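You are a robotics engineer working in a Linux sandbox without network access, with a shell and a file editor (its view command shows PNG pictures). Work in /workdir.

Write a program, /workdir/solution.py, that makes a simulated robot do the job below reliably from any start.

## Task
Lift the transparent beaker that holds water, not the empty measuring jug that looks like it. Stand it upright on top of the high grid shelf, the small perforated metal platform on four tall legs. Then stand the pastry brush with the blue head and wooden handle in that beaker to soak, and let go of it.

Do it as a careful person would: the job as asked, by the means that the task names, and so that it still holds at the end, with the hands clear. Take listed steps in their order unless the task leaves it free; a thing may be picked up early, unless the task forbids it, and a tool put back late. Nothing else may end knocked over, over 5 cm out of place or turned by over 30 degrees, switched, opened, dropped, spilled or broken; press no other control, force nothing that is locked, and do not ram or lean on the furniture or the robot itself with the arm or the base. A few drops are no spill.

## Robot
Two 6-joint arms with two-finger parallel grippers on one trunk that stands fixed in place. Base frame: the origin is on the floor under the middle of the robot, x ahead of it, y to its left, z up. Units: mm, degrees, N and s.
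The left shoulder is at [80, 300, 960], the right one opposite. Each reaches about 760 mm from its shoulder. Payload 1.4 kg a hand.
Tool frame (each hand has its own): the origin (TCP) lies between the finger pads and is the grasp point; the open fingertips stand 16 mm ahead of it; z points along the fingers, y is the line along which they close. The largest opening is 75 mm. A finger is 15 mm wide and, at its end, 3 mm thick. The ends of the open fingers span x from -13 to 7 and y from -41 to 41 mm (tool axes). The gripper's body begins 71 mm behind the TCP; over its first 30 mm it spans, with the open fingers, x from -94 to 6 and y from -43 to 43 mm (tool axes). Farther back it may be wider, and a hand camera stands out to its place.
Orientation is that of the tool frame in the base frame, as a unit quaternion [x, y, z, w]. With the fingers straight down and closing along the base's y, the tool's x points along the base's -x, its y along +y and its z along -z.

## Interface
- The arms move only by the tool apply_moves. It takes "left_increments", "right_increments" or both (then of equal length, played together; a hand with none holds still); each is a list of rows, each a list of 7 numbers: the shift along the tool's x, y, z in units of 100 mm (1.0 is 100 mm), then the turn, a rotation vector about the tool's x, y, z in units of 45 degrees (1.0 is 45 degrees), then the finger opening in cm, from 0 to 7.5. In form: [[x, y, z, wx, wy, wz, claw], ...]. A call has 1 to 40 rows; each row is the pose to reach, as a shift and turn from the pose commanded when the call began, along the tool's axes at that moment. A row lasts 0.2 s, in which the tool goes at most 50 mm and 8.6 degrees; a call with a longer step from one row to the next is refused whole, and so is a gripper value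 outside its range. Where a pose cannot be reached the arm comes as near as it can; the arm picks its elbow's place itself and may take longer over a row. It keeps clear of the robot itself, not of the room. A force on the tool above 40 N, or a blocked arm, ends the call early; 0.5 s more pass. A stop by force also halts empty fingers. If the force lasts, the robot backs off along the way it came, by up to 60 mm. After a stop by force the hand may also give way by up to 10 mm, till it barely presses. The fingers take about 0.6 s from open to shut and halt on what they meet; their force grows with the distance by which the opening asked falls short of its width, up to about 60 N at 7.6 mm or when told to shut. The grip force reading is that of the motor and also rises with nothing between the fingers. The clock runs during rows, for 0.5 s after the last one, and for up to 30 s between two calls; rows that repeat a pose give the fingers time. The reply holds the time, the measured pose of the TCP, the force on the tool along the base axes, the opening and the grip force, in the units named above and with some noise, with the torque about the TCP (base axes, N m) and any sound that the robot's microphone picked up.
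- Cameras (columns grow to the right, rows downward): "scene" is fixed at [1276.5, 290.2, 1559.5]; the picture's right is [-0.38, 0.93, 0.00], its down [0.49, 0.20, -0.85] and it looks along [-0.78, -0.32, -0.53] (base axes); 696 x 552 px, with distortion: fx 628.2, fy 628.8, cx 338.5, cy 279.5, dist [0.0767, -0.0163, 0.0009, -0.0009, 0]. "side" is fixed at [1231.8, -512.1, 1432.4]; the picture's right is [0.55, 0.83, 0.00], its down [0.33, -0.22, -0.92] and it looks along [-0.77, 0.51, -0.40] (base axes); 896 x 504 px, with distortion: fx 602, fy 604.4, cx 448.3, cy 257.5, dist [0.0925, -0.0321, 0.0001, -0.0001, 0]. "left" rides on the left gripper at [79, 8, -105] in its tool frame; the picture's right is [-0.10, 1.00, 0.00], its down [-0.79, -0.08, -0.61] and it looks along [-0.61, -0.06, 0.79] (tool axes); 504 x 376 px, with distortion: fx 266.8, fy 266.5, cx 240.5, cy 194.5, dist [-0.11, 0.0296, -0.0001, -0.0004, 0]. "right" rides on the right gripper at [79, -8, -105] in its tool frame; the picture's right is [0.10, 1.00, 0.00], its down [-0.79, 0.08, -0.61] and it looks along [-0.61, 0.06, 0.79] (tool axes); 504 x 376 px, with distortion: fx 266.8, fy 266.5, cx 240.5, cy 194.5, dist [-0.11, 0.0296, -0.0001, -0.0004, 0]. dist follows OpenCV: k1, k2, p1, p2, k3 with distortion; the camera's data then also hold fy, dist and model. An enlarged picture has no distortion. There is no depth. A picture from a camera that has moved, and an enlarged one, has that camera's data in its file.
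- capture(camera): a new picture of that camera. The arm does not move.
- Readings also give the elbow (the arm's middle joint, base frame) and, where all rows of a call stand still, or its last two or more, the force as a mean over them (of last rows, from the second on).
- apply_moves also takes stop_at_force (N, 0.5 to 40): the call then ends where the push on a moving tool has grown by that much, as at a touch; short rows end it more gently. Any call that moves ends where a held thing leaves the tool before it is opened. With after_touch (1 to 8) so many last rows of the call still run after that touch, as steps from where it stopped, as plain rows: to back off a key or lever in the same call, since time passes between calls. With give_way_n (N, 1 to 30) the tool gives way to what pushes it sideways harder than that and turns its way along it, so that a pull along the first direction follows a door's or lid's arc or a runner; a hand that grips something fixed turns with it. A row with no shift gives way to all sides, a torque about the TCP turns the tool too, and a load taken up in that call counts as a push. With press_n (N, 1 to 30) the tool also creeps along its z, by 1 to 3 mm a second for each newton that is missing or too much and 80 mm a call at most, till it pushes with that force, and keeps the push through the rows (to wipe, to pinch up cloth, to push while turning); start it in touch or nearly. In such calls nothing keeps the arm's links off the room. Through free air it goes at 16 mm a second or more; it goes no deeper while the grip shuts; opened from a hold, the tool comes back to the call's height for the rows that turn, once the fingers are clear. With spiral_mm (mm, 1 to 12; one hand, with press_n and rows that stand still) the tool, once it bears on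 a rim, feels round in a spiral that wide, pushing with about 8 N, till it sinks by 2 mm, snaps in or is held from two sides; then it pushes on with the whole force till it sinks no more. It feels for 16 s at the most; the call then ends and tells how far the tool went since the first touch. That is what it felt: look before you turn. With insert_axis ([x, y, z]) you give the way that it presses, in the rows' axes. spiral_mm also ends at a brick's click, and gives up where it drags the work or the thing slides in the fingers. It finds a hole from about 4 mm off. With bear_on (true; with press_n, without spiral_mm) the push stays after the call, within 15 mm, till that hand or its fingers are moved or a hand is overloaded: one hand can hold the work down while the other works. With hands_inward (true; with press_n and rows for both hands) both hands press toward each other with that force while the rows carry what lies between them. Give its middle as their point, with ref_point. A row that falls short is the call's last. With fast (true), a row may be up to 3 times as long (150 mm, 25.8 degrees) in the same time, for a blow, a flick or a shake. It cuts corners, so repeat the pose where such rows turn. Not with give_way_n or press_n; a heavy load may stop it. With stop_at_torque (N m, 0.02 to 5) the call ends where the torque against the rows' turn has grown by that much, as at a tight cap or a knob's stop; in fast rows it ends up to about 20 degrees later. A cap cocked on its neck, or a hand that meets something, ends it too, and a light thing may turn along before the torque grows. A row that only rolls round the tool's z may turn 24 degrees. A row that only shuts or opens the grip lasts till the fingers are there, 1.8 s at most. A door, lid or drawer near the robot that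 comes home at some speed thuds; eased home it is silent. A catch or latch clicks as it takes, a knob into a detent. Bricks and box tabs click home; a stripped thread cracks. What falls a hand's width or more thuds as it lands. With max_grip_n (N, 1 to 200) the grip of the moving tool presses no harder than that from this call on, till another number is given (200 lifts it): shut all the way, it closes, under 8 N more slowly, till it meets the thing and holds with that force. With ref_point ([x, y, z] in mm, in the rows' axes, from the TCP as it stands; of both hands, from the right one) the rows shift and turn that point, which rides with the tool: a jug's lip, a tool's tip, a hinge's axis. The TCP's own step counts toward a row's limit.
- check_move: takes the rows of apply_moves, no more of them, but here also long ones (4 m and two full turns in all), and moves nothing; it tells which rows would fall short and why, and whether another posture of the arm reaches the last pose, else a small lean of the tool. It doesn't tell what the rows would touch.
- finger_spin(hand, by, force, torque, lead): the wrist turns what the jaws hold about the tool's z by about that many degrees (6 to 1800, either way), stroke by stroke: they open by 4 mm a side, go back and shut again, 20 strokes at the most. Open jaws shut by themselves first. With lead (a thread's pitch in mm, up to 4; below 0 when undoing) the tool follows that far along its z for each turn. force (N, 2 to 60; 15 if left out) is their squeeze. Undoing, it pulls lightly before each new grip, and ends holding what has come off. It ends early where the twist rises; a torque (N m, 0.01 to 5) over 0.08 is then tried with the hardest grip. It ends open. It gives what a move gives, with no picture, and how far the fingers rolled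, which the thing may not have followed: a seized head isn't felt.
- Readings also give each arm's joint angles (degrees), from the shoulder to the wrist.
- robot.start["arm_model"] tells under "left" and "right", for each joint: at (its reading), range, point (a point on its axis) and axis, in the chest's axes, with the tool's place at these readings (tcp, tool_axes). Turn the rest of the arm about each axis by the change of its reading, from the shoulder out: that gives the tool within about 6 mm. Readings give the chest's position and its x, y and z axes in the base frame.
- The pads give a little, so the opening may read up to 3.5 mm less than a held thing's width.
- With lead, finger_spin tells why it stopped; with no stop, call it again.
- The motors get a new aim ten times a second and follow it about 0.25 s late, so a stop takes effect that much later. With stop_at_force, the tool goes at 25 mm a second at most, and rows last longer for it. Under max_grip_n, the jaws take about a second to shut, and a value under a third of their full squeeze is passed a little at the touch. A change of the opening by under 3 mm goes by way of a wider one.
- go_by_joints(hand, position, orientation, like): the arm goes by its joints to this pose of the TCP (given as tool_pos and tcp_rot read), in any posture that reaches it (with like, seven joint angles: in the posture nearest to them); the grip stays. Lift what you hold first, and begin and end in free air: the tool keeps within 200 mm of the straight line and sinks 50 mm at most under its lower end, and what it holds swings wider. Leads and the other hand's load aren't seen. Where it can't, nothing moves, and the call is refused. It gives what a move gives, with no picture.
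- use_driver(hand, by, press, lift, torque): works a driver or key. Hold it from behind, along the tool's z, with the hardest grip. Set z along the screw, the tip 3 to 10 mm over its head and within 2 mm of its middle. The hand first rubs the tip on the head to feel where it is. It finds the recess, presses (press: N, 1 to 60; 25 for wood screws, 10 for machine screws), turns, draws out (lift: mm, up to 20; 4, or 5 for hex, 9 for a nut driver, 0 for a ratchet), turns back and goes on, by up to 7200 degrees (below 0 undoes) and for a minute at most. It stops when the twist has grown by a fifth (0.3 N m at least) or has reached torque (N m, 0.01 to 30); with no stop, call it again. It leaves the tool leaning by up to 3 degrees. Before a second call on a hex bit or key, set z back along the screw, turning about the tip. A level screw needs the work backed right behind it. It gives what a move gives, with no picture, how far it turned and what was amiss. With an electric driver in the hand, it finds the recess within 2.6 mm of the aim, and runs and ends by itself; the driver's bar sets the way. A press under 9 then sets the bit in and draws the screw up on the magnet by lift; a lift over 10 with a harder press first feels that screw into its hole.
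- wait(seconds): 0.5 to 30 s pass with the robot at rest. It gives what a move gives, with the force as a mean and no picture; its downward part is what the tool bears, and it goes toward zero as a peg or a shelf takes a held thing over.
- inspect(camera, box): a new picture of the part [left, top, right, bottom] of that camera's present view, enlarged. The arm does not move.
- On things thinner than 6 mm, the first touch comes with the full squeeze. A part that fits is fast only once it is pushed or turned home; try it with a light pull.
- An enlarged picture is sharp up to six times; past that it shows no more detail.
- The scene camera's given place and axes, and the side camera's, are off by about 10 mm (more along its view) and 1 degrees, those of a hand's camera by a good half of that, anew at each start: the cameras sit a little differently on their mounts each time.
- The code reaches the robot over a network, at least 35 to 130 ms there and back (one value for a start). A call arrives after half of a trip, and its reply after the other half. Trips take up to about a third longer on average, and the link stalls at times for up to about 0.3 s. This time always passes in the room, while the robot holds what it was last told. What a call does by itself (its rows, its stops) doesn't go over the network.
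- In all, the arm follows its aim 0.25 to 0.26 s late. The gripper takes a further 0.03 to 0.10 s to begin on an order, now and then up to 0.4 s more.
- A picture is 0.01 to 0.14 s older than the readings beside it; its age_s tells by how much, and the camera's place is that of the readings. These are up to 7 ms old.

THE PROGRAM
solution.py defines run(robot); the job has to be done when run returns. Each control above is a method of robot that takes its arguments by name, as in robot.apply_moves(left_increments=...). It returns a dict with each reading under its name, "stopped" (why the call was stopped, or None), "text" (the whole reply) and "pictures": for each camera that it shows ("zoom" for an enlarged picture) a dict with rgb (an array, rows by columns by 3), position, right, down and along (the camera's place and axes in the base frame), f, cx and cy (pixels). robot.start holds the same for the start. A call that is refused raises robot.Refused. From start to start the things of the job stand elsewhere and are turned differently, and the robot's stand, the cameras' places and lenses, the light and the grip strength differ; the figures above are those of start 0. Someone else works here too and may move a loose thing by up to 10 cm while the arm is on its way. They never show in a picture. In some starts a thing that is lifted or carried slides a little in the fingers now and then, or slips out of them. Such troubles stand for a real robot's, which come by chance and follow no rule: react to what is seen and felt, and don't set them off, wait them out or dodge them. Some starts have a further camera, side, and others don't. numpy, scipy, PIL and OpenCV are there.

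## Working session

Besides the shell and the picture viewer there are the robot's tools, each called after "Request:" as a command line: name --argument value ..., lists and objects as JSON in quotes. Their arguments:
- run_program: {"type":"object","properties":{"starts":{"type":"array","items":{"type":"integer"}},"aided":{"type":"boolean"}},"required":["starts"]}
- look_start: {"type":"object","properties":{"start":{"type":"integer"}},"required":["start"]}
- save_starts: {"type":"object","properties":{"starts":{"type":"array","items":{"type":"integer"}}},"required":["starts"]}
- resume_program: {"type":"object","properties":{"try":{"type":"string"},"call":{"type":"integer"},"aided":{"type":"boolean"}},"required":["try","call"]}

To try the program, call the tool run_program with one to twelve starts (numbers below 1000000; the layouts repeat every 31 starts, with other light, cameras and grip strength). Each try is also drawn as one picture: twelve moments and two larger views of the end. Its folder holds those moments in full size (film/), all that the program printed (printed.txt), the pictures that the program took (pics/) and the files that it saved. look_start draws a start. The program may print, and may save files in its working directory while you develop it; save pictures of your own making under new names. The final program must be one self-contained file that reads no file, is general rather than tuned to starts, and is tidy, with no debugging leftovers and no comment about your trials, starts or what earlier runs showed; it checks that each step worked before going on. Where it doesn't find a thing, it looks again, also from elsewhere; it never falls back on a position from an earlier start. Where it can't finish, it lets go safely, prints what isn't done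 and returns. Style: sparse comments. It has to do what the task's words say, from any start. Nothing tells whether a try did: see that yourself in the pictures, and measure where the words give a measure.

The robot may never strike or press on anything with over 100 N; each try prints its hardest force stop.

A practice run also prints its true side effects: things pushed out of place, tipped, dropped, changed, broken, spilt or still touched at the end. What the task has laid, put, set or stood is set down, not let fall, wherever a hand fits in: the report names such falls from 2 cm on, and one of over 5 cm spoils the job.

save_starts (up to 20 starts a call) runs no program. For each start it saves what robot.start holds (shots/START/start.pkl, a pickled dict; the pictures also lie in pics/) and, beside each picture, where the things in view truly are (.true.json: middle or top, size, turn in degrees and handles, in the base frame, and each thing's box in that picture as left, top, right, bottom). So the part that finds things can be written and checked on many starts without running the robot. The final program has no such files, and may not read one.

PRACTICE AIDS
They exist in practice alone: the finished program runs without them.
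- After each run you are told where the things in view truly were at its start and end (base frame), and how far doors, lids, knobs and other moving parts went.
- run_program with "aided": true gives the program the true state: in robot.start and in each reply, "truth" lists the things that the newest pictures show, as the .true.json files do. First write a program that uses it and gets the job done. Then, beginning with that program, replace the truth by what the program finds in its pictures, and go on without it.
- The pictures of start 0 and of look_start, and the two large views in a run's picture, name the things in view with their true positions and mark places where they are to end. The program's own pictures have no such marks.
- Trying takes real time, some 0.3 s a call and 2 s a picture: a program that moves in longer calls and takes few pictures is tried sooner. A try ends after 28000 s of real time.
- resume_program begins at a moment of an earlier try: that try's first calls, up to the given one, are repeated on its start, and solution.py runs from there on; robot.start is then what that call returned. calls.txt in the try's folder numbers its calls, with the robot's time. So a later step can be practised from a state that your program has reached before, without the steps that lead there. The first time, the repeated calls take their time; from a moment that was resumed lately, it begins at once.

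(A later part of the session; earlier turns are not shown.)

```bash
cd /workdir && cat src/d_arm.py src/f_scene.py
```

```text
# ---------------------------------------------------------------- one arm

# What the readings leave out: joint offsets, base shift, base tilt, camera shift, camera turn, joint softness.
USUAL = np.array([.15, -.3, .3, 0, 0, 0, 1.3, -1.6, -2, 0, -.9, 0, 0, 1, -.1, -.3, 0, .85, .9, .7, 1.35])
SPREAD = np.array([.45, .5, .4, 3.3, 2, 2.8, 2.5, 3.2, 1.6, .3, .5, .8, .5, .7, .45, .3, .4, .25, .25, .25, .5])
REST = np.array([0., 26.6, 93.2, 60., 0., 0.])
SAG = np.array([0., .06, .06, .35, .35, .35])  # degrees per N m that the readings do not show
GIVE = np.array([0., .66, .66, 3.8, 3.8, 3.8])  # degrees per N m of load that they do show
DRAG = np.array([.22, .68, .38, .38, .28, .28])  # degrees by which friction holds a joint back
NO_LOAD = (0., (0., 0., 0.))


class Arm:
    """Moves one arm. Poses and angles are the true ones, unless they are called read."""

    def __init__(self, robot, hand):
        self.robot, self.hand, self.errors = robot, hand, USUAL.copy()
        self.claw, self.held, self.known, self.other = 75., None, False, None
        self.take(robot.start)
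        self.forget()
        self.aim = self.read
        p, R = fk(hand, self.read)
        self.lens = View(robot.start['pictures'][hand])
        self.lens.p, self.lens.R = (self.lens.p - p) @ R, R.T @ self.lens.R
        self.lens.p = self.lens.p + fit_mount(self.lens, hand)[0]

    def take(self, reply):
        R = Rotation.from_quat(reply[self.hand + '_tcp_rot']).as_matrix()
        self.read = ik(self.hand, np.array(reply[self.hand + '_tool_pos'], float), R)
        self.opening, self.force = reply[self.hand + '_opening'], np.array(reply[self.hand + '_force'], float)

    def load(self):
        return (self.held.KG, self.held.at(self.held.MIDDLE)) if self.held else NO_LOAD

    def stand(self, x):
        slip = fk(self.hand, REST + np.r_[0, 0, 0, x[3:6]])[0] - fk(self.hand, REST)[0]
        return BASE[self.hand] + x[6:9] - slip, rotv(np.radians([x[9], x[10], 0]))

    def bend(self, q, x, load):
        return x[:6] + SAG * torques(self.hand, q, *load) * np.r_[1, x[17:21], 1]

    def true(self, read, x, load):
        p, R = fk(self.hand, read + self.bend(read, x, load))
        origin, tilt = self.stand(x)
        return origin + (p - BASE[self.hand]) @ tilt.T, tilt @ R

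    def camera(self, p, R, x):
        return p + R @ (self.lens.p + x[11:14]), R @ rotv(np.radians(x[14:17])) @ self.lens.R

    def as_read(self, p, R, **limit):
        origin, tilt = self.stand(self.errors)
        q = ik(self.hand, BASE[self.hand] + (p - origin) @ tilt, tilt.T @ R, **limit)
        return q - self.bend(q, self.errors, self.load())

    def pose(self):
        return self.true(self.read, self.errors, self.load())

    def joints(self):
        return ik(self.hand, *self.pose())

    def solve(self, p, R):
        """Joint angles for a pose, and the degrees that they keep from the limits."""
        q = ik(self.hand, p, R)
        return q, np.minimum(slack(q), slack(self.as_read(p, R)))

    def increments(self, aims):
        (p0, R0), (p, R) = fk(self.hand, self.aim), fk(self.hand, aims)
        steps = np.c_[(p - p0) @ R0 / 100, logm(R0.T @ R) / (np.pi / 4), np.full(len(aims), self.claw / 10)]
        return {self.hand + '_increments': steps.tolist()}

    def send(self, aims, **options):
        try:
            reply = self.robot.apply_moves(**self.increments(aims), **options)
        except self.robot.Refused as refusal:
            raise Trouble(f'a move of the {self.hand} arm was refused: {refusal}') from None
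        self.aim = aims[-1]
        for arm in (self, self.other):
            arm.take(reply)
            if reply['stopped']:
                arm.forget()
                arm.aim = arm.read
        if reply['stopped']:
            raise Trouble(f'the {self.hand} arm was stopped: {reply["stopped"]}')
        if 'out of reach' in reply['text']:
            self.stray()

    def forget(self):
        self.trim, self.way, self.want = np.zeros(6), np.zeros(6), self.read

    def stray(self):
        """Gives a move up, and takes the robot's command to be what holds the arm where it is."""
        self.forget()
        self.aim = self.read + self.lead(self.read, self.way)
        raise Trouble(f'the {self.hand} arm is off its way')

    def lead(self, read, way):
        """How far ahead of a posture the motors must aim to hold it."""
        return self.trim + DRAG * way - GIVE * torques(self.hand, read, *self.load(), 0 * LINK_KG)

    def play(self, reads):
        aims, way, extra = [], self.way, self.aim - self.want - self.lead(self.want, self.way)
        for k, (last, read) in enumerate(zip([self.want, *reads], reads)):
            way = np.clip(way + np.clip((read - last) / .08, -1, 1), -1, 1)
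            aims.append(read + self.lead(read, way) + extra * max(0, 1 - (k + 1) / min(6, len(reads) - 2)))
        if 'fall short' in self.robot.check_move(**self.increments(np.array(aims)))['text']:
            raise Trouble(f'the {self.hand} arm cannot reach a pose')
        self.way, self.want = way, reads[-1]
        self.send(np.array(aims))

    def follow(self, p, R, speed=1.):
        """Goes smoothly through closely spaced poses, the first of which is about the present one."""
        read = self.as_read(p, R, straightest=Q_LOW[2])
        read += (self.want - read[0]) * np.linspace(1, 0, len(read))[:, None]
        lag = np.abs(np.diff(ik(self.hand, p, R) - read, axis=0)).max(1)
        p, R = fk(self.hand, read)
        times = np.max([np.abs(np.diff(read, axis=0)).max(1) / 20, length(np.diff(p, axis=0)) / 100, lag / 3,
                        np.degrees(length(logm(inverse(R[:-1]) @ R[1:]))) / 17], 0) / speed + 1e-4
        clock = np.r_[0, np.cumsum(times)]
        parts = int(clock[-1] / 4.7) + 1
        for k in range(parts):
            u = np.linspace(0, 1, int(7.5 * clock[-1] / parts) + 3)[1:]
            u = np.r_[u, [1] * (3 if k == parts - 1 else 0)]
            when = (k + u * u * (3 - 2 * u)) * clock[-1] / parts
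            self.play(np.stack([np.interp(when, clock, joint) for joint in read.T], 1))

    def line(self, p, R, speed=.5):
        self.follow(*between(*self.pose(), p, R), speed)

    def settle(self, p, R, within=1.):
        """Takes out the error at which the soft joints come to rest."""
        goal = self.as_read(p, R, straightest=Q_LOW[2])
        if np.abs(goal - self.want).max() > 1.5:
            self.line(p, R, .2)
        for _ in range(5):
            now, turned = self.pose()
            if length(now - p) < within and np.degrees(length(logm(turned.T @ R))) < .6 * within:
                break
            short = self.want - self.read
            self.way = np.clip(self.way + short / .15, -1, 1)
            self.trim = self.trim + .8 * short
            self.trim /= max(np.abs(self.trim).max() / 3, 1)
            self.play(np.array([goal] * 5))
        if length(self.pose()[0] - p) > 8 + 2 * within:
            raise Trouble(f'the {self.hand} hand is held back')

    def ease(self):
        """Stops pressing on what the hand has met."""
        self.forget()
        self.play(np.array([self.read] * 6))

    def grip(self, opening, force=200.):
        self.claw = opening
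        self.send(np.array([self.aim] * 7), max_grip_n=force)


def between(p0, R0, p1, R1, count=30):
    t = np.linspace(0, 1, count)[:, None]
    return p0 + t * (p1 - p0), R0 @ rotv(t * logm(R0.T @ R1))


# ---------------------------------------------------------------- the room, as far as it has been seen

CLUTTER = 85.  # other things on the table stay below this height
ELBOW_ROOM = 20.  # the robot keeps its arms this much farther apart
PARKED = np.array([0., -5, 80, 70, 0, 0])


class Scene:
    def __init__(self, robot):
        self.robot, self.rng = robot, np.random.default_rng(0)
        self.arms = left, right = [Arm(robot, hand) for hand in HANDS]
        left.other, right.other = right, left
        self.views = []
        self.shelf = self.plate = self.beaker = self.brush = None
        self.been_high = False  # whether the beaker may have got onto the shelf
        self.brush_spot = np.array([560., 0., 0.])  # where the brush last lay; at first, where the search begins

    def table(self):
        return self.shelf.p[2] - SHELF_RISE - PLATE_THICK

    def look(self, arm):
        reply = self.robot.wait(seconds=1.5 if arm.read[2] < 50 else .5)
        for either in self.arms:
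            either.take(reply)
        view = View(self.robot.capture(camera=arm.hand)['pictures'][arm.hand])
        view.arm, view.read, view.load, view.opening = arm, arm.read, arm.load(), arm.opening
        view.grids = [grid for grid in find_grids(view) if grid.rms < .35]
        prepare(view, arm.hand, arm.lens)
        self.views.append(view)
        self.place_views()
        if view.grids:
            self.calibrate()
        return view

    def place_views(self):
        for view in self.views:
            arm = view.arm
            view.p, view.R = arm.camera(*arm.true(view.read, arm.errors, view.load), arm.errors)

    def calibrate(self):
        """Fits the shelf's place and both arms' errors to all the perforation seen so far."""
        seen = [(view, grid, view.p + view.R @ grid.spot) for view in self.views for grid in view.grids]
        if self.shelf is None:
            lowest = min(spot[2] for _, _, spot in seen)
            tops = [Thing(spot, spin(UP, bearing(view.R @ grid.axes[:, 0]))) for view, grid, spot in seen
                    if grid.whole and abs(spot[2] - lowest - SHELF_RISE) < 40]
            if not tops:
                return
            self.shelf = tops[0]
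        marks = {arm: [] for arm in self.arms}
        for view, grid, spot in seen:
            drop = SHELF_RISE * (spot[2] < self.shelf.p[2] - SHELF_RISE / 2)
            if abs(spot[2] + drop - self.shelf.p[2]) < 70 and not view.load[0]:
                centred = grid.whole and length((spot - self.shelf.p)[:2]) < 90
                weight = 1 / np.r_[np.hypot(.12, 3 * grid.doubt), 1, 1, 1] * [1, 1, 1, centred, centred, 1]
                marks[view.arm].append((view.read, grid.spot, grid.axes, drop * UP,
                                        weight * np.interp(view.read[2], [28, 45], [.25, 1])))
                view.arm.known |= centred
        marks = {arm: [np.array(column) for column in zip(*rows)] for arm, rows in marks.items() if rows}
        n = len(USUAL)
        start = np.r_[self.arms[0].errors, self.arms[1].errors, self.shelf.p, bearing(self.shelf.R[:, 0])]
        usual, spread = np.r_[USUAL, USUAL, start[-4:]], np.r_[SPREAD, SPREAD, 100, 100, 100, 30]

        def misfit(x):
            out = []
            for arm, (read, spots, axes, drops, weights) in marks.items():
                errors = x[n * self.arms.index(arm):][:n]
                p, R = arm.camera(*arm.true(read, errors, NO_LOAD), errors)
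                axes = R @ axes
                out.append(weights * np.c_[np.degrees(axes[:, :2, 2]), wrap(bearing(axes[..., 0]) - x[-1], 90),
                                           p + apply(R, spots) + drops - x[-4:-1]])
            return np.r_[np.concatenate(out).ravel(), (x - usual) / spread]

        x = least_squares(misfit, start, x_scale=spread, loss='soft_l1', f_scale=2.5, ftol=1e-4, max_nfev=30).x
        self.arms[0].errors, self.arms[1].errors = x[:n], x[n:2 * n]
        self.shelf = Thing(x[-4:-1], spin(UP, x[-1]))
        self.place_views()
        holes = np.concatenate([view.p + (grid.spot + grid.points @ grid.axes.T) @ view.R.T for view, grid, _ in seen])
        holes = (holes - self.shelf.p) @ self.shelf.R
        off = np.abs(holes[:, :2]).max(1)
        holes = holes[(np.abs(holes[:, 2] + SHELF_RISE) < 8) & (off > SHELF_HALF + 15) & (off < 450)]
        if len(holes):
            low, high = np.percentile(holes[:, :2], [1, 99], axis=0)
            self.plate = np.r_[low - 7, -999], np.r_[high + 7, -SHELF_RISE]

    def from_fixtures(self, P):
        if self.shelf is None:
            return from_box(P, [470, -2000, 0], [2000, 2000, 1080])
        local = (P - self.shelf.p) @ self.shelf.R
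        d = np.minimum(from_box(local, [-SHELF_HALF, -SHELF_HALF, -999], [SHELF_HALF, SHELF_HALF, 0]),
                       P[..., 2] - self.table())
        return d if self.plate is None else np.minimum(d, from_box(local, *self.plate))

    def from_things(self, P, but=None):
        """Distance to the beaker and the brush, or to where they might be while their places aren't known."""
        d, held = np.full(P.shape[:-1], np.inf), [type(arm.held) for arm in self.arms]
        for thing, kind, tall in ((self.beaker, Beaker, Beaker.HEIGHT + PLATE_THICK), (self.brush, Brush, Brush.THICK)):
            if thing is not None and thing is not but:
                d = np.minimum(d, thing.away(P))
            elif thing is None and kind not in held and self.shelf is not None:
                d = np.minimum(d, P[..., 2] - self.table() - tall)
                if kind is Beaker and self.been_high:
                    d = np.minimum(d, from_post(P, self.shelf.p, 110, self.shelf.p[2] + Beaker.HEIGHT))
        return d

    def from_arm(self, P, arm):
        centres, radii = balls(arm.hand, arm.joints(), arm.opening, arm.held)
        return (cdist(P.reshape(-1, 3), centres) - radii).min(1).reshape(P.shape[:-1])

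    def gaps(self, arm, q, opening, held=None, but=None, alone=False):
        """The clearance of each ball of the arm and of what it holds."""
        P, radii = balls(arm.hand, q, opening, held)
        d = np.minimum(self.from_fixtures(P), self.from_things(P, but))
        d[..., :TOOL_BALLS] = np.minimum(d[..., :TOOL_BALLS], P[..., :TOOL_BALLS, 0] - 170)
        return (d if alone else np.minimum(d, self.from_arm(P, arm.other) - ELBOW_ROOM)) - radii

    def route(self, start, goal, spread, gaps, margins):
        """Waypoints from start to goal that keep a margin in each of the gaps, or gain it near the ends."""
        ends = np.array([start, goal])
        at_ends = gaps(ends)

        def clear(a, b, count):
            path = a[..., None, :] + np.linspace(0, 1, count)[:, None] * (b - a)[..., None, :]
            ramps = .4 * margin * length((path[..., None, :] - ends) / spread) - 2
            return np.all([gap >= np.minimum(margin, (at_end + ramps).min(-1))
                           for gap, at_end in zip(gaps(path), at_ends)], (0, -1))

        def shortened(way):
            way = np.concatenate([np.linspace(a, b, 4)[:-1] for a, b in zip(way, way[1:])] + [way[-1:]])
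            kept = [0]
            while kept[-1] < len(way) - 1:
                free = np.flatnonzero(clear(way[kept[-1]], way[kept[-1] + 1:], 36))
                kept.append(kept[-1] + 1 + free.max(initial=0))
            return way[kept]

        for margin in margins:
            if clear(start, goal, 48):
                return ends
            trees = [[start]], [[goal]]
            for k in range(24):
                mine, theirs = trees[k % 2], trees[1 - k % 2]
                tips, far = (np.array([branch[-1] for branch in tree]) for tree in (mine, theirs))
                aims = start + self.rng.uniform(-.2, 1.2, (40, 1)) * (goal - start)
                aims += self.rng.normal(size=aims.shape) * spread * self.rng.uniform(.2, 1.3, (40, 1))
                near = cdist(aims / spread, tips / spread).argmin(1)
                steps = aims - tips[near]
                aims = tips[near] + steps / np.maximum(length(steps / spread) / self.rng.uniform(.3, 1.3, 40), 1)[:, None]
                grown = [mine[j] + [aim] for j, aim, ok in zip(near, aims, clear(tips[near], aims, 8)) if ok]
                if not grown:
                    continue
                mine += grown
                tips = np.array([branch[-1] for branch in grown])
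                near = cdist(tips / spread, far / spread).argmin(1)
                ways = [np.array(grown[j] + theirs[near[j]][::-1])[::1 - 2 * (k % 2)]
                        for j in np.flatnonzero(clear(tips, far[near], 28))]
                if ways:
                    way = min(ways, key=lambda way: length(np.diff(way, axis=0) / spread).sum())
                    return shortened(shortened(way)[::-1])[::-1]
        return None

    def travel(self, arm, goal):
        def gaps(q):
            read = arm.as_read(*fk(arm.hand, q))
            return (self.gaps(arm, q, arm.opening, arm.held).min(-1), 50 + 20 * np.minimum(slack(q), slack(read)),
                    3 * (read[..., 2] - Q_LOW[2]))

        way = self.route(arm.joints(), goal, np.array([25., 30, 30, 35, 35, 45]), gaps, (45, 25, 10))
        if way is None:
            raise Trouble(f'no free way for the {arm.hand} arm')
        arm.trim = np.zeros(6)
        for a, b in zip(way, way[1:]):
            arm.follow(*fk(arm.hand, np.linspace(a, b, 60)))
            if np.abs(arm.read - arm.want).max() > 4:
                arm.stray()

    def park(self, arm):
        if np.abs(arm.joints() - PARKED).max() > 6:
            self.travel(arm, PARKED)

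    def view_from(self, arm, targets, far=(190, 340), steep=(30, 85), earlier=()):
        """Looks at the targets with shut fingers, from a place and posture unlike those of earlier views."""
        if not arm.other.held:
            with reported():
                self.park(arm.other)
        middle = targets.mean(0)
        q = self.rng.uniform([-40, -20, 45, -70, -70, -100], [40, 70, 125, 72, 70, 100], (80000, 6))
        q[:, 0] += bearing(middle - BASE[arm.hand])
        p, R = fk(arm.hand, q)
        eye = p + R @ arm.lens.p
        span, rise = length(eye - middle), 90 - angle(eye - middle, UP)
        ok = (span > far[0]) & (span < far[1]) & (rise > steep[0]) & (rise < steep[1])
        q, p, R, eye = q[ok], p[ok], R[ok], eye[ok]
        uv = arm.lens.pixel((targets - eye[:, None]) @ (R @ arm.lens.R))
        over_fingers = 175 + 1.1 * np.abs(uv[..., 0] - 245) - uv[..., 1]
        shown = np.clip(np.minimum(np.minimum(uv, arm.lens.size - uv).min(-1), over_fingers) / 30, 0, 1).mean(1)
        ok = (shown > .6) & (arm.solve(p, R)[1] > 3)
        q, eye, shown = q[ok], eye[ok], shown[ok]
        if not len(q):
            return None
        lines = targets + (eye[:, None] - targets) * np.linspace(.15, .9, 8)[:, None, None, None]
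        blocked = self.from_arm(lines, arm.other) < 8
        if self.shelf is not None:
            blocked |= self.from_fixtures(lines) < 0
        size = length(unit(targets - eye[:, None]).std(1))
        score = 10 * (shown - blocked.any(0).mean(-1)) + 6 * size - length(q - arm.joints()) / 200
        if earlier:
            score += np.minimum(np.min([angle(eye - middle, view.p - middle) for view in earlier], 0), 50) / 30
            score += np.minimum(np.min([length(q - view.read) for view in earlier], 0), 90) / 80
        score[self.gaps(arm, q, arm.opening, arm.held).min(-1) < (28 if arm.known else 40)] = -np.inf
        if self.shelf is not None:
            P, radii = balls(arm.hand, q, arm.opening, arm.held)
            score[(P[..., 2] - radii).min(-1) < self.table() + CLUTTER] = -np.inf
        for k in np.argsort(-score)[:4]:
            if score[k] > -np.inf:
                with reported():
                    self.travel(arm, q[k])
                    if arm.claw:
                        arm.grip(0.)
                    return self.look(arm)
        return None
```

```bash
cd /workdir && cat src/k_beaker.py src/x_run.py
```

```text
# ---------------------------------------------------------------- moving the beaker

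FIRM = 4.  # the least merit of a grip that may carry the beaker to the shelf
SURE = 6.5  # a grip on the handle with this score needs no better
EMPTY = 1.2  # fingers that shut below this hold nothing
HIGH, LOW = 55., 9.  # how far the beaker hovers over the shelf, and over the ground while it is shifted


def handle_grips(turns=np.arange(-97.5, 98, 7.5), pitches=(5, 10, 15, 20, 25, 30), heights=(62, 70, 76)):
    turn, pitch, height = combos(turns, pitches, heights)
    p, R = np.c_[0 * height - Beaker.HANDLE, 0 * height, height], tool_rot(turn, pitch)
    tool = tool_balls('right', 34.)
    P = p[:, None] + tool[:, :3] @ inverse(R)
    gap = np.minimum(Beaker.from_wall(P) - 4, Beaker.from_bridge(P)) - tool[:, 3]
    ok = (gap[:, :FINGERS].min(1) > 0) & (gap[:, FINGERS:].min(1) > 6)
    merit = 10 - np.abs(turn) / 40 - np.abs(pitch - 18) / 20 - np.abs(height - 70) / 16
    return SimpleNamespace(p=p[ok], R=R[ok], merit=merit[ok], back=(12 * UP - 65 * heading(turn))[ok], ready=R[ok],
                           opening=np.full(ok.sum(), 34.))


def rim_grips():
    """One finger dips inside and the two pinch the wall; a flatter hand and a nearer spot save reach."""
    place, way, pitch, ahead = combos(np.arange(0, 360, 5), [-1, 1], np.r_[7, 10:26:2.5, 30], [17, 11, 5])
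    along, depth = heading(place + 90 * way), np.minimum(42 * np.tan(np.radians(pitch)), 23)[:, None]
    R = spin(heading(place + 90), 6.2) @ tool_rot(place + 90 * way, pitch)
    p = ring(55.3 - (42 - ahead[:, None]) ** 2 / 216, Beaker.HEIGHT - depth, place)
    p += ahead[:, None] * along - R @ [6, 0, 16]
    tool = tool_balls('right', 24.)
    P = p[:, None] + tool[:, :3] @ inverse(R)
    gap = np.min([Beaker.from_spout(P), Beaker.from_bridge(P), Beaker.from_handle(P)], 0) - tool[:, 3]
    ok = (gap.min(1) > 3) & ((Beaker.from_wall(P) - tool[:, 3])[:, FINGERS:].min(1) > 6)
    merit = np.interp(pitch, [7, 15, 20, 25, 30], [0, 3.5, 5, 6, 6.3]) - np.maximum(8 - gap.min(1), 0) / 10
    merit = np.where(ahead < 17, np.minimum(merit, FIRM) - (17 - ahead) / 7, merit)
    return SimpleNamespace(p=p[ok], R=R[ok], merit=merit[ok], back=((depth + 20) * UP - 28 * along)[ok],
                           ready=tool_rot(place + 90 * way, pitch / 3)[ok], opening=np.full(ok.sum(), 24.))


def by_handle(grip):
    return Beaker.from_handle(grip.p) < 0


def comfort(scene, arm, p, R, opening, held=None, but=None):
    """Rates poses by their room to joint limits and obstacles: 0 is ample, -inf is not possible."""
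    q, free = arm.solve(p, R)
    out, ok = np.full(free.shape, -np.inf), free > 0
    gap = scene.gaps(arm, q[ok], opening, held, but, alone=True).min(-1)
    out[ok] = np.where(gap > 7, np.minimum(gap - 20, 0) / 13 + np.minimum(free[ok] - 10, 0) / 10, -np.inf)
    return out


def ranked_grips(scene):
    """The grips that can be taken on the beaker, the best first."""
    beaker, found = scene.beaker, []
    for arm in scene.arms:
        for kind in (handle_grips(), rim_grips()):
            ease = [comfort(scene, arm, beaker.at(p), beaker.R @ R, kind.opening[0], but=beaker)
                    for p, R in ((kind.p, kind.R), (kind.p + kind.back, kind.ready))]
            kind.score = kind.merit + np.min(ease, 0)
            found += rows(kind, np.flatnonzero(kind.score > -np.inf), arm=arm)
    return sorted(found, key=lambda grip: -grip.score)


def stands(scene, grip, feet, turns, hover):
    """Rates places where this grip could set the beaker down and leave it."""
    R = spin(UP, turns)
    return np.min([comfort(scene, grip.arm, feet + R @ (grip.p + step), R @ grip.R, grip.opening, but=scene.beaker)
                   for step in (0 * UP, hover * UP, grip.back)], 0)


def shelf_stand(scene, grip):
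    turns, nearer = combos(np.arange(0, 360, 5), [0, 12])
    feet = scene.shelf.p + nearer[:, None] * heading(bearing(BASE[grip.arm.hand] - scene.shelf.p))
    ease = stands(scene, grip, feet, turns, HIGH) - nearer / 8
    swing = np.abs(grip.arm.solve(feet + spin(UP, turns) @ grip.p, spin(UP, turns) @ grip.R)[0][:, 4])
    k = np.argmax(ease - swing / 100)
    return Beaker(feet[k], spin(UP, turns[k])), ease[k]


def plan_shelving(scene, grips):
    """The best firm grip together with a stand on the shelf."""
    best = SimpleNamespace(score=-np.inf)
    for arm in scene.arms:
        for grip in [grip for grip in grips if grip.arm is arm and grip.merit >= FIRM][:120]:
            if grip.score > best.score:
                stand, ease = shelf_stand(scene, grip)
                if grip.score + ease > best.score:
                    best = SimpleNamespace(grip=grip, stand=stand, lift=HIGH, score=grip.score + ease)
    return best


def prospects(scene, feet, turns):
    """Rates stands by the best grip on the handle from there to the shelf, or by how far they are from one."""
    kind, best = handle_grips(np.arange(-75, 76, 15), [20], [70]), np.full(len(feet), -np.inf)
    for arm in scene.arms:
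        for grip in rows(kind, range(len(kind.p)), arm=arm):
            worth = grip.merit + shelf_stand(scene, grip)[1]
            if worth > SURE:
                best = np.maximum(best, worth + stands(scene, grip, feet, turns, 30))
    good = best > SURE + .5
    to_turn = np.abs(wrap(turns[:, None] - turns[good])).min(1, initial=180)
    far = length(feet - min(BASE.values(), key=lambda base: length(base - scene.shelf.p)))
    return np.where(good, np.minimum(best, 9), SURE - 1 - to_turn / 30 - np.maximum(far - 670, 0) / 25)


def plan_shift(scene, grips):
    """A grip, and a stand nearby that brings the handle into reach, or nearer to it."""
    beaker, best = scene.beaker, SimpleNamespace(score=-np.inf)
    x, y, turn = combos(np.arange(-96, 25, 12), np.arange(-60, 61, 15), np.arange(-165, 166, 15))
    shift, now = np.c_[x, y, 0 * x], bearing(beaker.R[:, 0])
    foot = beaker.p - scene.from_fixtures(beaker.p + 7 * UP) * UP + 7 * UP
    ok = scene.from_fixtures(foot + shift[:, None] + ring(38, -2, np.arange(0, 360, 45))).max(1) < 0
    for share in (.33, .67, 1):
        P = Beaker.BALLS[:, :3] @ inverse(spin(UP, now + share * turn)) + (foot + share * shift + 30 * UP)[:, None]
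        ok &= (scene.from_fixtures(P) - Beaker.BALLS[:, 3]).min(1) > 22 * share
    shift, turn = shift[ok], turn[ok]
    worth = prospects(scene, beaker.p + np.r_[shift, [0 * UP]], now + np.r_[turn, 0])
    gain = worth[:-1] - min(worth[-1], SURE) - length(shift) / 200 - np.abs(turn) / 300
    shift, turn, gain = shift[gain > .2], turn[gain > .2], gain[gain > .2]
    kinds = np.array([np.r_[grip.R[:, 2], grip.p / 100, grip.arm is scene.arms[0]] for grip in grips]).reshape(-1, 7)
    for k in distinct(kinds, np.array([grip.score for grip in grips]), .16, 40) if len(gain) else ():
        grip = grips[k]
        score = gain + min(grip.score - FIRM, 0) / 2.5
        score += np.min([stands(scene, grip, beaker.p + share * shift, now + share * turn, 15) for share in (.5, 1)], 0)
        j = score.argmax()
        if score[j] > best.score:
            stand = Beaker(beaker.p + shift[j], spin(UP, now + turn[j]))
            best = SimpleNamespace(grip=grip, stand=stand, lift=LOW, score=score[j])
    return best


def plan_move(scene, tried):
    """The beaker goes up by its handle; till that is in reach, it is shifted and turned by its rim."""
    grips = ranked_grips(scene)
    direct = plan_shelving(scene, grips)
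    if direct.score < SURE and (tried < 7 or direct.score == -np.inf):
        shift = plan_shift(scene, grips)
        if shift.score > -np.inf:
            return shift
    if direct.score == -np.inf:
        raise Trouble('the beaker is out of reach')
    return direct


def find_beaker(scene, near, views=()):
    last, scene.beaker, feet = scene.beaker, None, ground(scene, 3, shelf=scene.been_high)
    found = find(scene, lambda views: search_beaker(views, feet), beaker_match, near, views, last, proof=shows_water)
    scene.beaker = found or last
    if found is None:
        raise Trouble('the beaker of water was not found')


def on_shelf(scene):
    off = np.abs((scene.beaker.p - scene.shelf.p) @ scene.shelf.R)
    return off[2] < 10 and off[:2].max() < SHELF_HALF - Beaker.FOOT - 3


def sight_beaker(scene, grip, beaker, shift, turn):
    """The beaker as the gripping hand's camera sees it, or None if it is not about where it should be."""
    view = scene.look(grip.arm)

    def rate(p, R):
        return beaker_match(view, p, R, 1.5)

    beaker = refine(rate, beaker, shift, turn, grip.p)
    handle, in_sight = handle_match(view, beaker.p[None], beaker.R[None])[:, 0]
    scene.note('sight', view, beaker, rate, handle, in_sight)
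    return None if beaker.rated(rate) < .22 or by_handle(grip) and handle < .6 * in_sight - .1 else beaker


def hand_poses(grip, states):
    """Where the hand is for upright beakers given as x, y, z and turn."""
    R = spin(UP, states[..., 3])
    return states[..., :3] + R @ grip.p, R @ grip.R


def beaker_way(scene, grip, stand, lift):
    """From where the beaker stands: up, across to that height above the new stand, and down."""
    arm, source = grip.arm, scene.beaker
    held = source.seen_from(source.at(grip.p), source.R @ grip.R)

    def gaps(states):
        q, free = arm.solve(*hand_poses(grip, states))
        return scene.gaps(arm, q, 10., held, source).min(-1), 16 + 8 * free

    start = np.r_[source.p, bearing(source.R[:, 0])]
    end = np.r_[stand.p, start[3] + wrap(bearing(stand.R[:, 0]) - start[3])]
    raised = start + np.r_[min(lift, 30) * (UP + .3 * heading(bearing(BASE[arm.hand] - source.p))), 0]
    way = scene.route(raised, end + [0, 0, lift, 0], np.array([70., 70, 70 if lift == HIGH else 2, 25]), gaps,
                      (55, 40, 25, 12) if lift == HIGH else (8, 0))
    if way is None:
        raise Trouble('no free way for the beaker')
    return np.r_[[start], way, [end]]


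def sight_held(scene, grip):
    arm = grip.arm
    seen = sight_beaker(scene, grip, arm.held.carried(*arm.pose()), [4, 4, 6], [4, 4, 5])
    arm.held = seen.seen_from(*arm.pose()) if seen else arm.held
    return seen


def holds_well(scene, grip):
    seen = sight_held(scene, grip)
    return seen and ((grip.arm.pose()[0] - seen.p) @ seen.R - grip.p)[2] < 9 and angle(seen.R[:, 2], UP) < 11


def righted(scene, grip, state):
    """The hand's pose that brings the beaker, as it now hangs, to its stand, as upright as the arm can."""
    arm, seen = grip.arm, sight_held(scene, grip)
    p, R = arm.pose()
    for share in (1, .5, 0) if seen else ():
        turn = rotv(share * np.cross(seen.R[:, 2], UP))
        low = Beaker.FOOT * length((turn @ seen.R)[:2, 2])
        pose = state[:3] + low * UP + turn @ (p - seen.p), turn @ R
        if comfort(scene, arm, pose[0] + np.outer([0, 20], UP), np.array([pose[1]] * 2), arm.opening).min() > -np.inf:
            return pose
    return hand_poses(grip, state)


def set_down(scene, grip, state):
    """Lowers the beaker till its stand bears it, and lets go."""
    arm = grip.arm
    height = max((arm.pose()[0] - hand_poses(grip, state)[0])[2], 0)
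    p, R = righted(scene, grip, state)
    arm.line(p + height * UP, R, .3)
    scene.note('hover')
    arm.line(p, R, .15)
    if arm.opening < EMPTY:
        raise Trouble('the beaker left the fingers')
    arm.held, arm.trim = None, np.zeros(6)
    scene.beaker = Beaker(state[:3], spin(UP, state[3]))
    arm.line(p - 4 * UP, R, .05)
    arm.ease()
    scene.note('borne')
    arm.grip(grip.opening)


def carry(scene, grip, way, high):
    """Takes the gripped beaker along the way in short legs; if the hold fails early on the way up, it goes back."""
    arm, opening = grip.arm, grip.arm.opening
    play = 1. if by_handle(grip) else max(.4 * opening, 1.5)
    legs = [np.linspace(a, b, int(length(b - a) / 70) + 2)[1:] for a, b in zip(way[1:-2], way[2:-1])]
    states, passed = np.concatenate([way[:2]] + legs), 0
    try:
        for passed, (a, b) in enumerate(zip(states, states[1:])):
            scene.been_high |= b[2] > scene.shelf.p[2]
            arm.follow(*hand_poses(grip, np.linspace(a, b, 30)), .5 if passed else .2)
            if not passed:
                arm.settle(*hand_poses(grip, b), 4.)
                scene.note('raised')
            slid = abs(arm.opening - opening) > play
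            if high and passed < len(states) / 2 and (slid or not (passed or holds_well(scene, grip))):
                raise Trouble('the beaker is not held well')
        arm.settle(*hand_poses(grip, states[-1]), 3.)
    except Trouble:
        if arm.opening >= EMPTY:
            for state in states[1:passed + 1][::-1]:
                arm.line(*hand_poses(grip, state), .4)
            set_down(scene, grip, way[0])
        raise
    set_down(scene, grip, way[-1])


def move_beaker(scene, grip, stand, lift):
    arm = grip.arm

    def pose(share=0.):
        return scene.beaker.at(grip.p + share * grip.back), scene.beaker.R @ (grip.ready if share == 1 else grip.R)

    def check():
        scene.beaker = sight_beaker(scene, grip, scene.beaker, [3, 3, 3], [0, 0, 1.5])
        if scene.beaker is None:
            raise Trouble('the beaker is no longer where it was seen')

    scene.park(arm.other)
    arm.grip(grip.opening)
    scene.travel(arm, arm.solve(*pose(1))[0])
    arm.settle(*pose(1), 2.)
    check()
    try:
        arm.line(*pose(.1), .3)
        arm.settle(*pose())
        check()
        # The deeper the pads sit on the round wall, the farther it wedges them apart.
        for least in (5.5, 5., 4.5) if lift == HIGH else (4.5, 3.5, 2.):
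            arm.grip(grip.opening)
            arm.settle(*pose())
            arm.grip(0.)
            scene.note('shut')
            if arm.opening > least:
                break
            scene.beaker.p -= 2.5 * UP
        if not least < arm.opening < grip.opening - 9:
            raise Trouble('the fingers did not get the beaker')
        way = beaker_way(scene, grip, stand, lift)
        arm.held, scene.beaker = scene.beaker.seen_from(*pose()), None
        carry(scene, grip, way, lift == HIGH)
    finally:
        arm.held = None
        arm.grip(grip.opening)
        p, R = arm.pose()
        arm.line(p + R @ grip.R.T @ grip.back, R, .3)


def shelve_beaker(scene, views=()):
    near = np.array([700., 0.])
        find_beaker(scene, near, views)
        scene.note('found')
        if on_shelf(scene):
            return
        plan = plan_move(scene, tried)
        near, views = scene.beaker.p, ()
        scene.note('plan', plan.grip, plan.stand)
        with reported():
            move_beaker(scene, plan.grip, plan.stand, plan.lift)
    raise Trouble('the beaker could not be put on the shelf')


# ---------------------------------------------------------------- the job

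def retire(scene):
    """Lays the brush down if it is still held, and takes the hands away."""
    for arm in scene.arms:
        with reported():
            if arm.held and arm.opening >= EMPTY:
                lay_down(scene, arm)
            scene.park(arm)


def run(robot):
    scene, undone = Scene(robot), ['standing the beaker on the shelf', 'standing the brush in the beaker']
    try:
        find_shelf(scene)
        for arm in scene.arms[::-1]:
            learn_arm(scene, arm)
        scene.note('surveyed')
        shelve_beaker(scene, scene.views)
        undone.pop(0)
        soak_brush(scene)
        print('Done: the brush soaks in the beaker on the shelf.')
    except Trouble as trouble:
        print(f'Not done: {" and ".join(undone)}, because {trouble}.')
    finally:
        retire(scene)
```

```bash
cd /workdir && cat src/m_brush.py src/n_soak.py
```

```text
# ---------------------------------------------------------------- grips on the brush, and poses for it

BRUSH_OPENING = 36.
NEAR_END = 150.  # a grip beyond this place on the handle stays above the beaker's rim
LEAN = 27.
WAIST = 122.  # the handle is narrowest here, so a pinch does not squeeze it along
SNUG = 25.  # the grip force for the brush


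def brush_grips(places, pitches, leans, twists=(0,), lying=False):
    """Grips in the brush's frame; one with a twist turns the lying brush into line as the fingers shut."""
    place, way, pitch, lean, twist = combos(places, [0, 180], pitches, leans, twists)
    R, spot = spin([1., 0, 0], lean) @ tool_rot(way, pitch), np.outer(place, [1, 0, 0])
    if lying:
        corner = np.c_[np.clip(.7 * (90 - pitch) - 1, -8, 6), 0 * pitch, 0 * pitch + 16]
        p = spot + np.outer(np.abs(lean) / 7 - Brush.THICK / 2, UP) - apply(R, corner)
    else:
        p = spot - R @ [-3, 0, 5]
    turn = spin(UP, twist)
    return SimpleNamespace(p=p, R=R, at=spot + apply(turn, p - spot), turned=turn @ R, place=place, pitch=pitch,
                           lean=lean, twist=twist, opening=BRUSH_OPENING + 4 + .6 * np.abs(twist))


def in_hand(p, R):
    """The brush in the frame of a tool that has this pose in the brush's own frame."""
    return Brush(np.zeros(3), np.eye(3)).seen_from(p, R)


def tool_for(held, p, R):
    """The tool's poses that give the held thing these poses."""
    R = R @ held.R.T
    return p - R @ held.p, R


def best_dip(scene, arm, held):
    """The pose, head down and leaning in the beaker, to which this hold can best bring the brush."""
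    side, twist = combos(np.arange(0, 360, 15), np.arange(0, 360, 15))
    R = spin(UP, side) @ spin([0., 1, 0], LEAN - 90) @ spin([1., 0, 0], twist)
    low = np.abs(R[:, 2, 1]) * Brush.WIDE / 2 + np.abs(R[:, 2, 2]) * Brush.THICK / 2
    p = scene.beaker.p - 14 * heading(side) + np.outer(low + 6, UP)
    at, turn = tool_for(held, p, R)
    ease = np.zeros(len(p))
    for step in (0, 120 * UP, 50 * UP, -75 * turn[..., 2]):
        ok = ease > -np.inf
        ease[ok] = np.minimum(ease[ok], comfort(scene, arm, (at + step)[ok], turn[ok], BRUSH_OPENING, but=scene.brush))
    q = arm.solve(at + 120 * UP, turn)[0]
    ease -= np.maximum(50 - q[:, 2], 0) / 40 + np.abs(q[:, 4:]).sum(1) / 400
    k = ease.argmax()
    return Brush(p[k], R[k]), ease[k]


def hands_apart(giver, held, taker, p, R):
    """The gap between the two hands for grips of the taker, given in the brush's frame, while each comes or goes."""
    def cloud(arm, p, R):
        tool = tool_balls(arm.hand, BRUSH_OPENING)
        tool = np.r_[tool, tool - [0, 0, 28, 0], tool - [0, 0, 56, 0]]
        return p[..., None, :] + tool[:, :3] @ inverse(R), tool[:, 3]

    (theirs, r0), (ours, r1) = cloud(giver, -held.p @ held.R, held.R.T), cloud(taker, p, R)
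    gap = (cdist(ours.reshape(-1, 3), theirs) - r0).min(1).reshape(len(p), -1) - r1
    return np.minimum(gap.min(1), (Brush.distance(ours) - r1)[:, FINGERS:TOOL_BALLS].min(1))


def takers_grips(scene, arm):
    """Grips in free air with their merit: those that can dip the brush, or else some that leave its end free."""
    pitches, leans = np.arange(50, 126, 15), np.arange(0, 360, 90)
    grips = brush_grips([168, 182], pitches, leans)
    ease = np.repeat([best_dip(scene, arm, in_hand(p, R))[1] for p, R in zip(grips.p[::4], grips.R[::4])], 4)
    dips = ease.max() > -np.inf
    if not dips:
        grips, ease = brush_grips([85], pitches, leans), -3
    grips.dips = dips
    grips.merit = ease - np.abs(grips.pitch - 90) / 100 - (grips.lean % 180 > 0) / 4 - (grips.place > 175) / 5
    return grips


def plan_handover(scene, giver, held, grips, over):
    """The taker's grip and a pose of the brush, about over that point, where the two hands can meet."""
    taker = giver.other
    merit = grips.merit + np.interp(hands_apart(giver, held, taker, grips.p, grips.R), [8, 9, 25], [-1e3, -1, 0])
    q = scene.rng.uniform([-45, -25, 48, -70, -68, -95], [45, 70, 125, 70, 68, 95], (40000, 6))
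    q[:, 0] += bearing(over - BASE[taker.hand])
    p, R = fk(taker.hand, q)
    ok = (length((p - over)[:, :2]) < 260) & (p[:, 2] > over[2] + 70) & (p[:, 2] < over[2] + 380)
    q, p, R, best = q[ok], p[ok], R[ok], None
    for k in np.argsort(-merit)[:10]:
        if merit[k] < -100 or best and merit[k] < best.score:
            break
        turn = R @ grips.R[k].T
        tip = p - turn @ grips.p[k]
        pose, middle = tool_for(held, tip, turn), tip + turn @ [100, 0, 0]
        (own, free), ready = giver.solve(*pose), taker.solve(p - 55 * R[..., 2], R)
        free = np.min([free, ready[1], giver.solve(pose[0] - 55 * pose[1][..., 2], pose[1])[1], own[:, 2] - 35], 0)
        score = merit[k] + np.minimum(free - 14, 0) / 12 - length(middle - over - 170 * UP) / 200
        score -= np.maximum(scene.shelf.p[0] - 30 - middle[:, 0], 0) / 80  # stay well over the table
        some = [j for j in np.argsort(np.where(free > 3, -score, np.inf))[:60] if free[j] > 3]
        for j in some:
            if best and score[j] < best.score:
                break
            (ours, r0), (theirs, r1) = balls(giver.hand, own[j], 20.), balls(taker.hand, np.array([q[j], ready[0][j]]), 20.)
            apart = cdist(ours, theirs.reshape(-1, 3)).reshape(len(r0), 2, -1).min(1) - r0[:, None] - r1
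            apart[:TOOL_BALLS, :TOOL_BALLS] = np.inf
            room = min(scene.gaps(giver, own[j], 20., held, scene.brush, True).min(), apart.min() - ELBOW_ROOM,
                       scene.gaps(taker, np.array([q[j], ready[0][j]]), BRUSH_OPENING, None, scene.brush, True).min())
            if room > 30:
                best = SimpleNamespace(score=score[j], p=grips.p[k], R=grips.R[k], brush=Brush(tip[j], turn[j]))
    return best


def lift_step(arm, p, height):
    return height * (UP + .3 * heading(bearing(BASE[arm.hand] - p)))


def ranked_picks(scene):
    """The grips that can be taken on the lying brush, the best first."""
    brush, picks = scene.brush, []
    for twist in (0, -15, 15, -30, 30, -45, 45):
        grips = brush_grips([75, 90, 105, WAIST, 160, 180], np.r_[42:60:3, 60:121:10], np.arange(-18, 19, 6), [twist], True)
        merit = -(grips.lean / 6.5) ** 2 - (twist / 26) ** 2 - np.maximum(55 - grips.pitch, 0) / 12
        merit -= np.abs(grips.place - WAIST) / 80 + np.maximum(WAIST - grips.place, 0) / 40
        p, R, opening = brush.at(grips.at), brush.R @ grips.turned, grips.opening[0]
        spot = np.outer(grips.place, [1, 0, 0])[:, None]
        swept = brush.at(spot + (Brush.BALLS[:, :3] - spot) @ spin(UP, twist).T)
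        has_room = (scene.from_fixtures(swept).min(1) > 3) | (twist == 0)
        for arm in scene.arms:
            q, free = arm.solve(p, R)
            free = np.min([free] + [arm.solve(p + lift_step(arm, brush.p, up), R)[1] + 2 for up in (35, 60)], 0)
            ok = np.flatnonzero((free > 0) & has_room)
            P, radii = balls(arm.hand, q[ok], opening)
            gap = np.minimum(scene.gaps(arm, q[ok], opening, None, brush, True), brush.away(P) - radii + 3)
            gap[:, TOOL_BALLS:] -= 16
            palm = gap[:, FINGERS:].min(1)
            score = merit[ok] + np.minimum(palm - 14, 0) / 8 + np.minimum(free[ok] - 12, 0) / 7
            fits = (palm > 4) & (gap[:, :FINGERS].min(1) > -8)
            grips.score = np.zeros(len(p))
            grips.score[ok] = score
            picks += rows(grips, ok[fits], arm=arm)
    return sorted(picks, key=lambda pick: -pick.score)


def plan_pick(scene):
    """The best grip from which the brush can get into the beaker, directly or by way of the other hand."""
    picks, takes = ranked_picks(scene), {arm: takers_grips(scene, arm) for arm in scene.arms}
    ends = [pick for pick in picks if pick.place > NEAR_END and takes[pick.arm].dips][:60]
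    direct = [(pick.score + best_dip(scene, pick.arm, in_hand(pick.p, pick.R))[1], pick) for pick in ends]
    score, best = max([(-np.inf, None)] + direct, key=lambda entry: entry[0])
    for dips in (True, False) if score < -3.5 else ():
        useful = [pick for pick in picks if takes[pick.arm.other].dips == dips == (pick.place < NEAR_END)]
        for pick in useful[:8]:
            grips, over = takes[pick.arm.other], scene.brush.at(Brush.MIDDLE)
            if pick.score - 2 > score and plan_handover(scene, pick.arm, in_hand(pick.p, pick.R), grips, over):
                return pick
    return best


def plan_laying(scene, arm, near):
    """A pose of the hand that lays the brush on the table near that point, as flat as its hold allows."""
    turn, tilt, flip, x, y = combos(np.arange(0, 360, 15), [0, 12, 25, 40], np.arange(0, 360, 90), [0, 40], [-70, 0, 70])
    R = spin(UP, turn) @ spin([0., 1, 0], -tilt) @ spin([1., 0, 0], flip)
    body, p = Brush.BALLS[:, :3] @ inverse(R), near + np.c_[x, y, 0 * x] - R @ Brush.MIDDLE
    p[:, 2] = scene.table() + 7 - body[..., 2].min(1)
    ease = np.where(scene.from_fixtures(p[:, None] + body).min(1) > 6, -tilt / 10 - np.hypot(x, y) / 100, -np.inf)
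    p, R = tool_for(arm.held, p, R)
    ease += np.min([comfort(scene, arm, p + up * UP, R, BRUSH_OPENING) for up in (12, 60)], 0)
    if ease.max() == -np.inf:
        raise Trouble('there is no place to lay the brush down')
    return p[ease.argmax()], R[ease.argmax()]


# ---------------------------------------------------------------- moving the brush

def ratings(match, views, thing):
    return np.array([match(view, thing.p[None], thing.R[None])[0] for view in views])


def find_brush(scene):
    def search(views):
        return search_brush(views, spots[np.abs(scene.from_fixtures(spots)) < 6])

    scene.brush, spots = None, ground(scene, 4, shelf=True)
    scene.brush = find(scene, search, brush_match, scene.brush_spot, steep=(35, 85))
    if scene.brush is None:
        raise Trouble('the brush was not found')
    scene.brush_spot = scene.brush.at(Brush.MIDDLE)


def sight_brush(scene, arm, brush, shift, turn, pivot):
    """The brush as the camera of the hand that goes for it sees it."""
    view = scene.look(arm)

    def rate(p, R):
        return brush_match(view, p, R, 1.5)

    seen = refine(rate, brush, shift, turn, pivot, brush.R)
    scene.note('sightb', [view], brush, seen)
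    if seen.rated(rate) < .3:
        raise Trouble('the brush is no longer where it was seen')
    return seen


def draw_back(arm, way):
    arm.grip(max(arm.claw, BRUSH_OPENING))
    p, R = arm.pose()
    arm.line(p + way, R, .3)


def pick_up(scene, pick):
    arm = pick.arm

    def pose(height):
        return scene.brush.at(pick.at) + lift_step(arm, scene.brush.p, height), scene.brush.R @ pick.turned

    def check():
        scene.brush = sight_brush(scene, arm, scene.brush, [1.5, 3, 1], [0, 0, 1.5], [pick.place, 0, 0])

    scene.park(arm.other)
    arm.grip(pick.opening)
    above = pose(60)
    scene.travel(arm, arm.solve(*above)[0])
    try:
        check()
        arm.line(*pose(14), .4)
        arm.settle(*pose(14), 1.5)
        check()
        p, R = pose(0)
        arm.settle(p + 12 * UP, R)
        arm.line(p - 10 * UP, R, .12)
        arm.ease()
        scene.note('down')
        arm.grip(0., SNUG)
        scene.note('shut')
        if not 5 < arm.opening < Brush.width(pick.place) + 5:
            arm.grip(pick.opening)
            raise Trouble('the fingers did not get the brush')
        arm.held, scene.brush = in_hand(pick.p, pick.R), None
    finally:
        arm.line(*above, .3)


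def watch(scene, arm, count=1, also=np.zeros((0, 3))):
    """Lets the other hand's camera tell how the brush sits in this hand, from so many good views."""
    brush, views = arm.held.carried(*arm.pose()), []
    for _ in range(count + 2):
        view = scene.view_from(arm.other, np.r_[brush.at(Brush.MARKS), also], (220, 420), (5, 70), views)
        if view is None or arm.opening < EMPTY:
            break
        views.append(view)
        seen = search_held(views, arm.held.carried(*arm.pose()), *arm.pose())
        scene.note('sightb', views, brush, seen)
        evidence = ratings(brush_match, views, seen)
        if (evidence > .7).sum() >= count:
            arm.held = seen.seen_from(*arm.pose())
            return views
        if evidence.max() > .5:
            brush = seen
    raise Trouble('the brush was not seen well in the hand')


def hand_over(scene, giver):
    taker = giver.other
    watch(scene, giver)
    plan = plan_handover(scene, giver, giver.held, takers_grips(scene, taker), scene.brush_spot)
    if plan is None:
        raise Trouble('the hands cannot meet')
    scene.note('handover', plan)

    def pose(back):
        brush = giver.held.carried(*giver.pose())
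        return brush.at(plan.p - back * plan.R[:, 2]), brush.R @ plan.R

    def check():
        seen = sight_brush(scene, taker, giver.held.carried(*giver.pose()), [1.5, 4, 4], [0, 2, 2], plan.p)
        giver.held = seen.seen_from(*giver.pose())
        if hands_apart(giver, giver.held, taker, plan.p[None], plan.R[None])[0] < 2:
            raise Trouble('the brush has slid, and the hands would touch')

    scene.park(taker)
    scene.travel(giver, giver.solve(*tool_for(giver.held, plan.brush.p, plan.brush.R))[0])
    taker.grip(BRUSH_OPENING)
    scene.travel(taker, taker.solve(*pose(55))[0])
    check()
    leaver = taker
    try:
        taker.line(*pose(20), .3)
        taker.settle(*pose(20), 2.)
        check()
        taker.line(*pose(0), .2)
        taker.settle(*pose(0), 1.5)
        taker.grip(0., SNUG)
        scene.note('taken')
        if not 4 < taker.opening < 30:
            raise Trouble('the other hand did not get the brush')
        leaver, taker.held, giver.held = giver, in_hand(plan.p, plan.R), None
    finally:
        draw_back(leaver, -55 * leaver.pose()[1][:, 2])


def can_dip(scene, arm):
    return (-arm.held.p @ arm.held.R)[0] > NEAR_END - 10 and best_dip(scene, arm, arm.held)[1] > -np.inf


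def confirm_beaker(scene, views):
    """Whether the beaker still stands about where it was seen; if not, it is looked for again."""
    def rate(p, R):
        return sum(beaker_match(view, p, R) for view in views)

    beaker = refine(rate, scene.beaker, [4, 4, 2], [0, 0, 2])
    scene.note('confirm', ratings(beaker_match, views, beaker), beaker)
    if ratings(beaker_match, views, beaker).max() < .4:
        find_beaker(scene, beaker.p)
        return False
    scene.beaker = beaker
    return True


def dip(scene, arm):
    """Lowers the brush head first to the beaker's bottom and lets it lean on the rim."""
    other, goal, tip = arm.other, best_dip(scene, arm, arm.held)[0], scene.beaker.p
    p, R = tool_for(arm.held, goal.p, goal.R)
    scene.park(other)
    scene.travel(arm, arm.solve(p + 120 * UP, R)[0])
    if not confirm_beaker(scene, watch(scene, arm, 2, scene.beaker.at(Beaker.MARKS))):
        raise Trouble('the beaker was no longer where it had been seen')
    goal.p += scene.beaker.p - tip
    p, R = tool_for(arm.held, goal.p, goal.R)
    if comfort(scene, arm, p + np.outer([0, 50, 120], UP), np.array([R] * 3), BRUSH_OPENING).min() == -np.inf:
        raise Trouble('the brush has slid too far for this posture')
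    scene.park(other)
    for height in (120, 30):
        arm.line(p + height * UP, R, .3)
        arm.settle(p + height * UP, R, 2.)
    arm.line(p - 3 * UP, R, .15)
    scene.note('dipped', goal)
    arm.held, scene.brush = None, goal
    draw_back(arm, -75 * R[:, 2])


def soaks(scene):
    """Whether the brush is seen to stand in the beaker, with its head at the bottom."""
    targets, views = np.r_[scene.beaker.at(Beaker.MARKS), scene.beaker.at(ring(70, 190, np.arange(0, 360, 90)))], []
    scene.brush = scene.brush or Brush(scene.beaker.p, spin([0., 1, 0], -90))
    for arm in scene.arms * 2:
        view = scene.view_from(arm, targets, (240, 420), (10, 60), views)
        views += [view] if view else []
        if view and len(views) > 1:
            brush = search_standing(views, scene.beaker)
            scene.note('final', views, scene.brush, brush)
            tip = brush.p - scene.beaker.p
            if np.sort(ratings(brush_match, views, brush))[-2] > .45 and length(tip[:2]) < 50 and tip[2] < 22:
                scene.brush = brush
                return confirm_beaker(scene, views) or on_shelf(scene)
    return False


def lay_down(scene, arm):
    p, R = plan_laying(scene, arm, scene.brush_spot)
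    scene.park(arm.other)
    scene.travel(arm, arm.solve(p + 60 * UP, R)[0])
    arm.line(p - 2 * UP, R, .2)
    arm.held = None
    draw_back(arm, 60 * UP)


def soak_brush(scene):
    failures, dipped = 0, False
    for turn in range(16):
        for arm in scene.arms:
            arm.held = arm.held if arm.opening >= EMPTY else None
        arm = next((arm for arm in scene.arms if arm.held), None)
        if arm is None:
            if not on_shelf(scene):
                shelve_beaker(scene)
            if dipped and soaks(scene):
                return
            if turn >= 12:
                break
            find_brush(scene)
            scene.note('foundb')
            pick, failures, dipped = plan_pick(scene), 0, False
            if pick is None:
                raise Trouble('the brush is out of reach')
            scene.note('pick', pick)
        try:
            if arm is None:
                pick_up(scene, pick)
            elif failures >= 3 or turn >= 14 or not on_shelf(scene):
                lay_down(scene, arm)
            elif can_dip(scene, arm):
                dipped = True
                dip(scene, arm)
            else:
                hand_over(scene, arm)
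        except Trouble as trouble:
            print(trouble)
            failures += 1
    raise Trouble('the brush could not be stood in the beaker')
```

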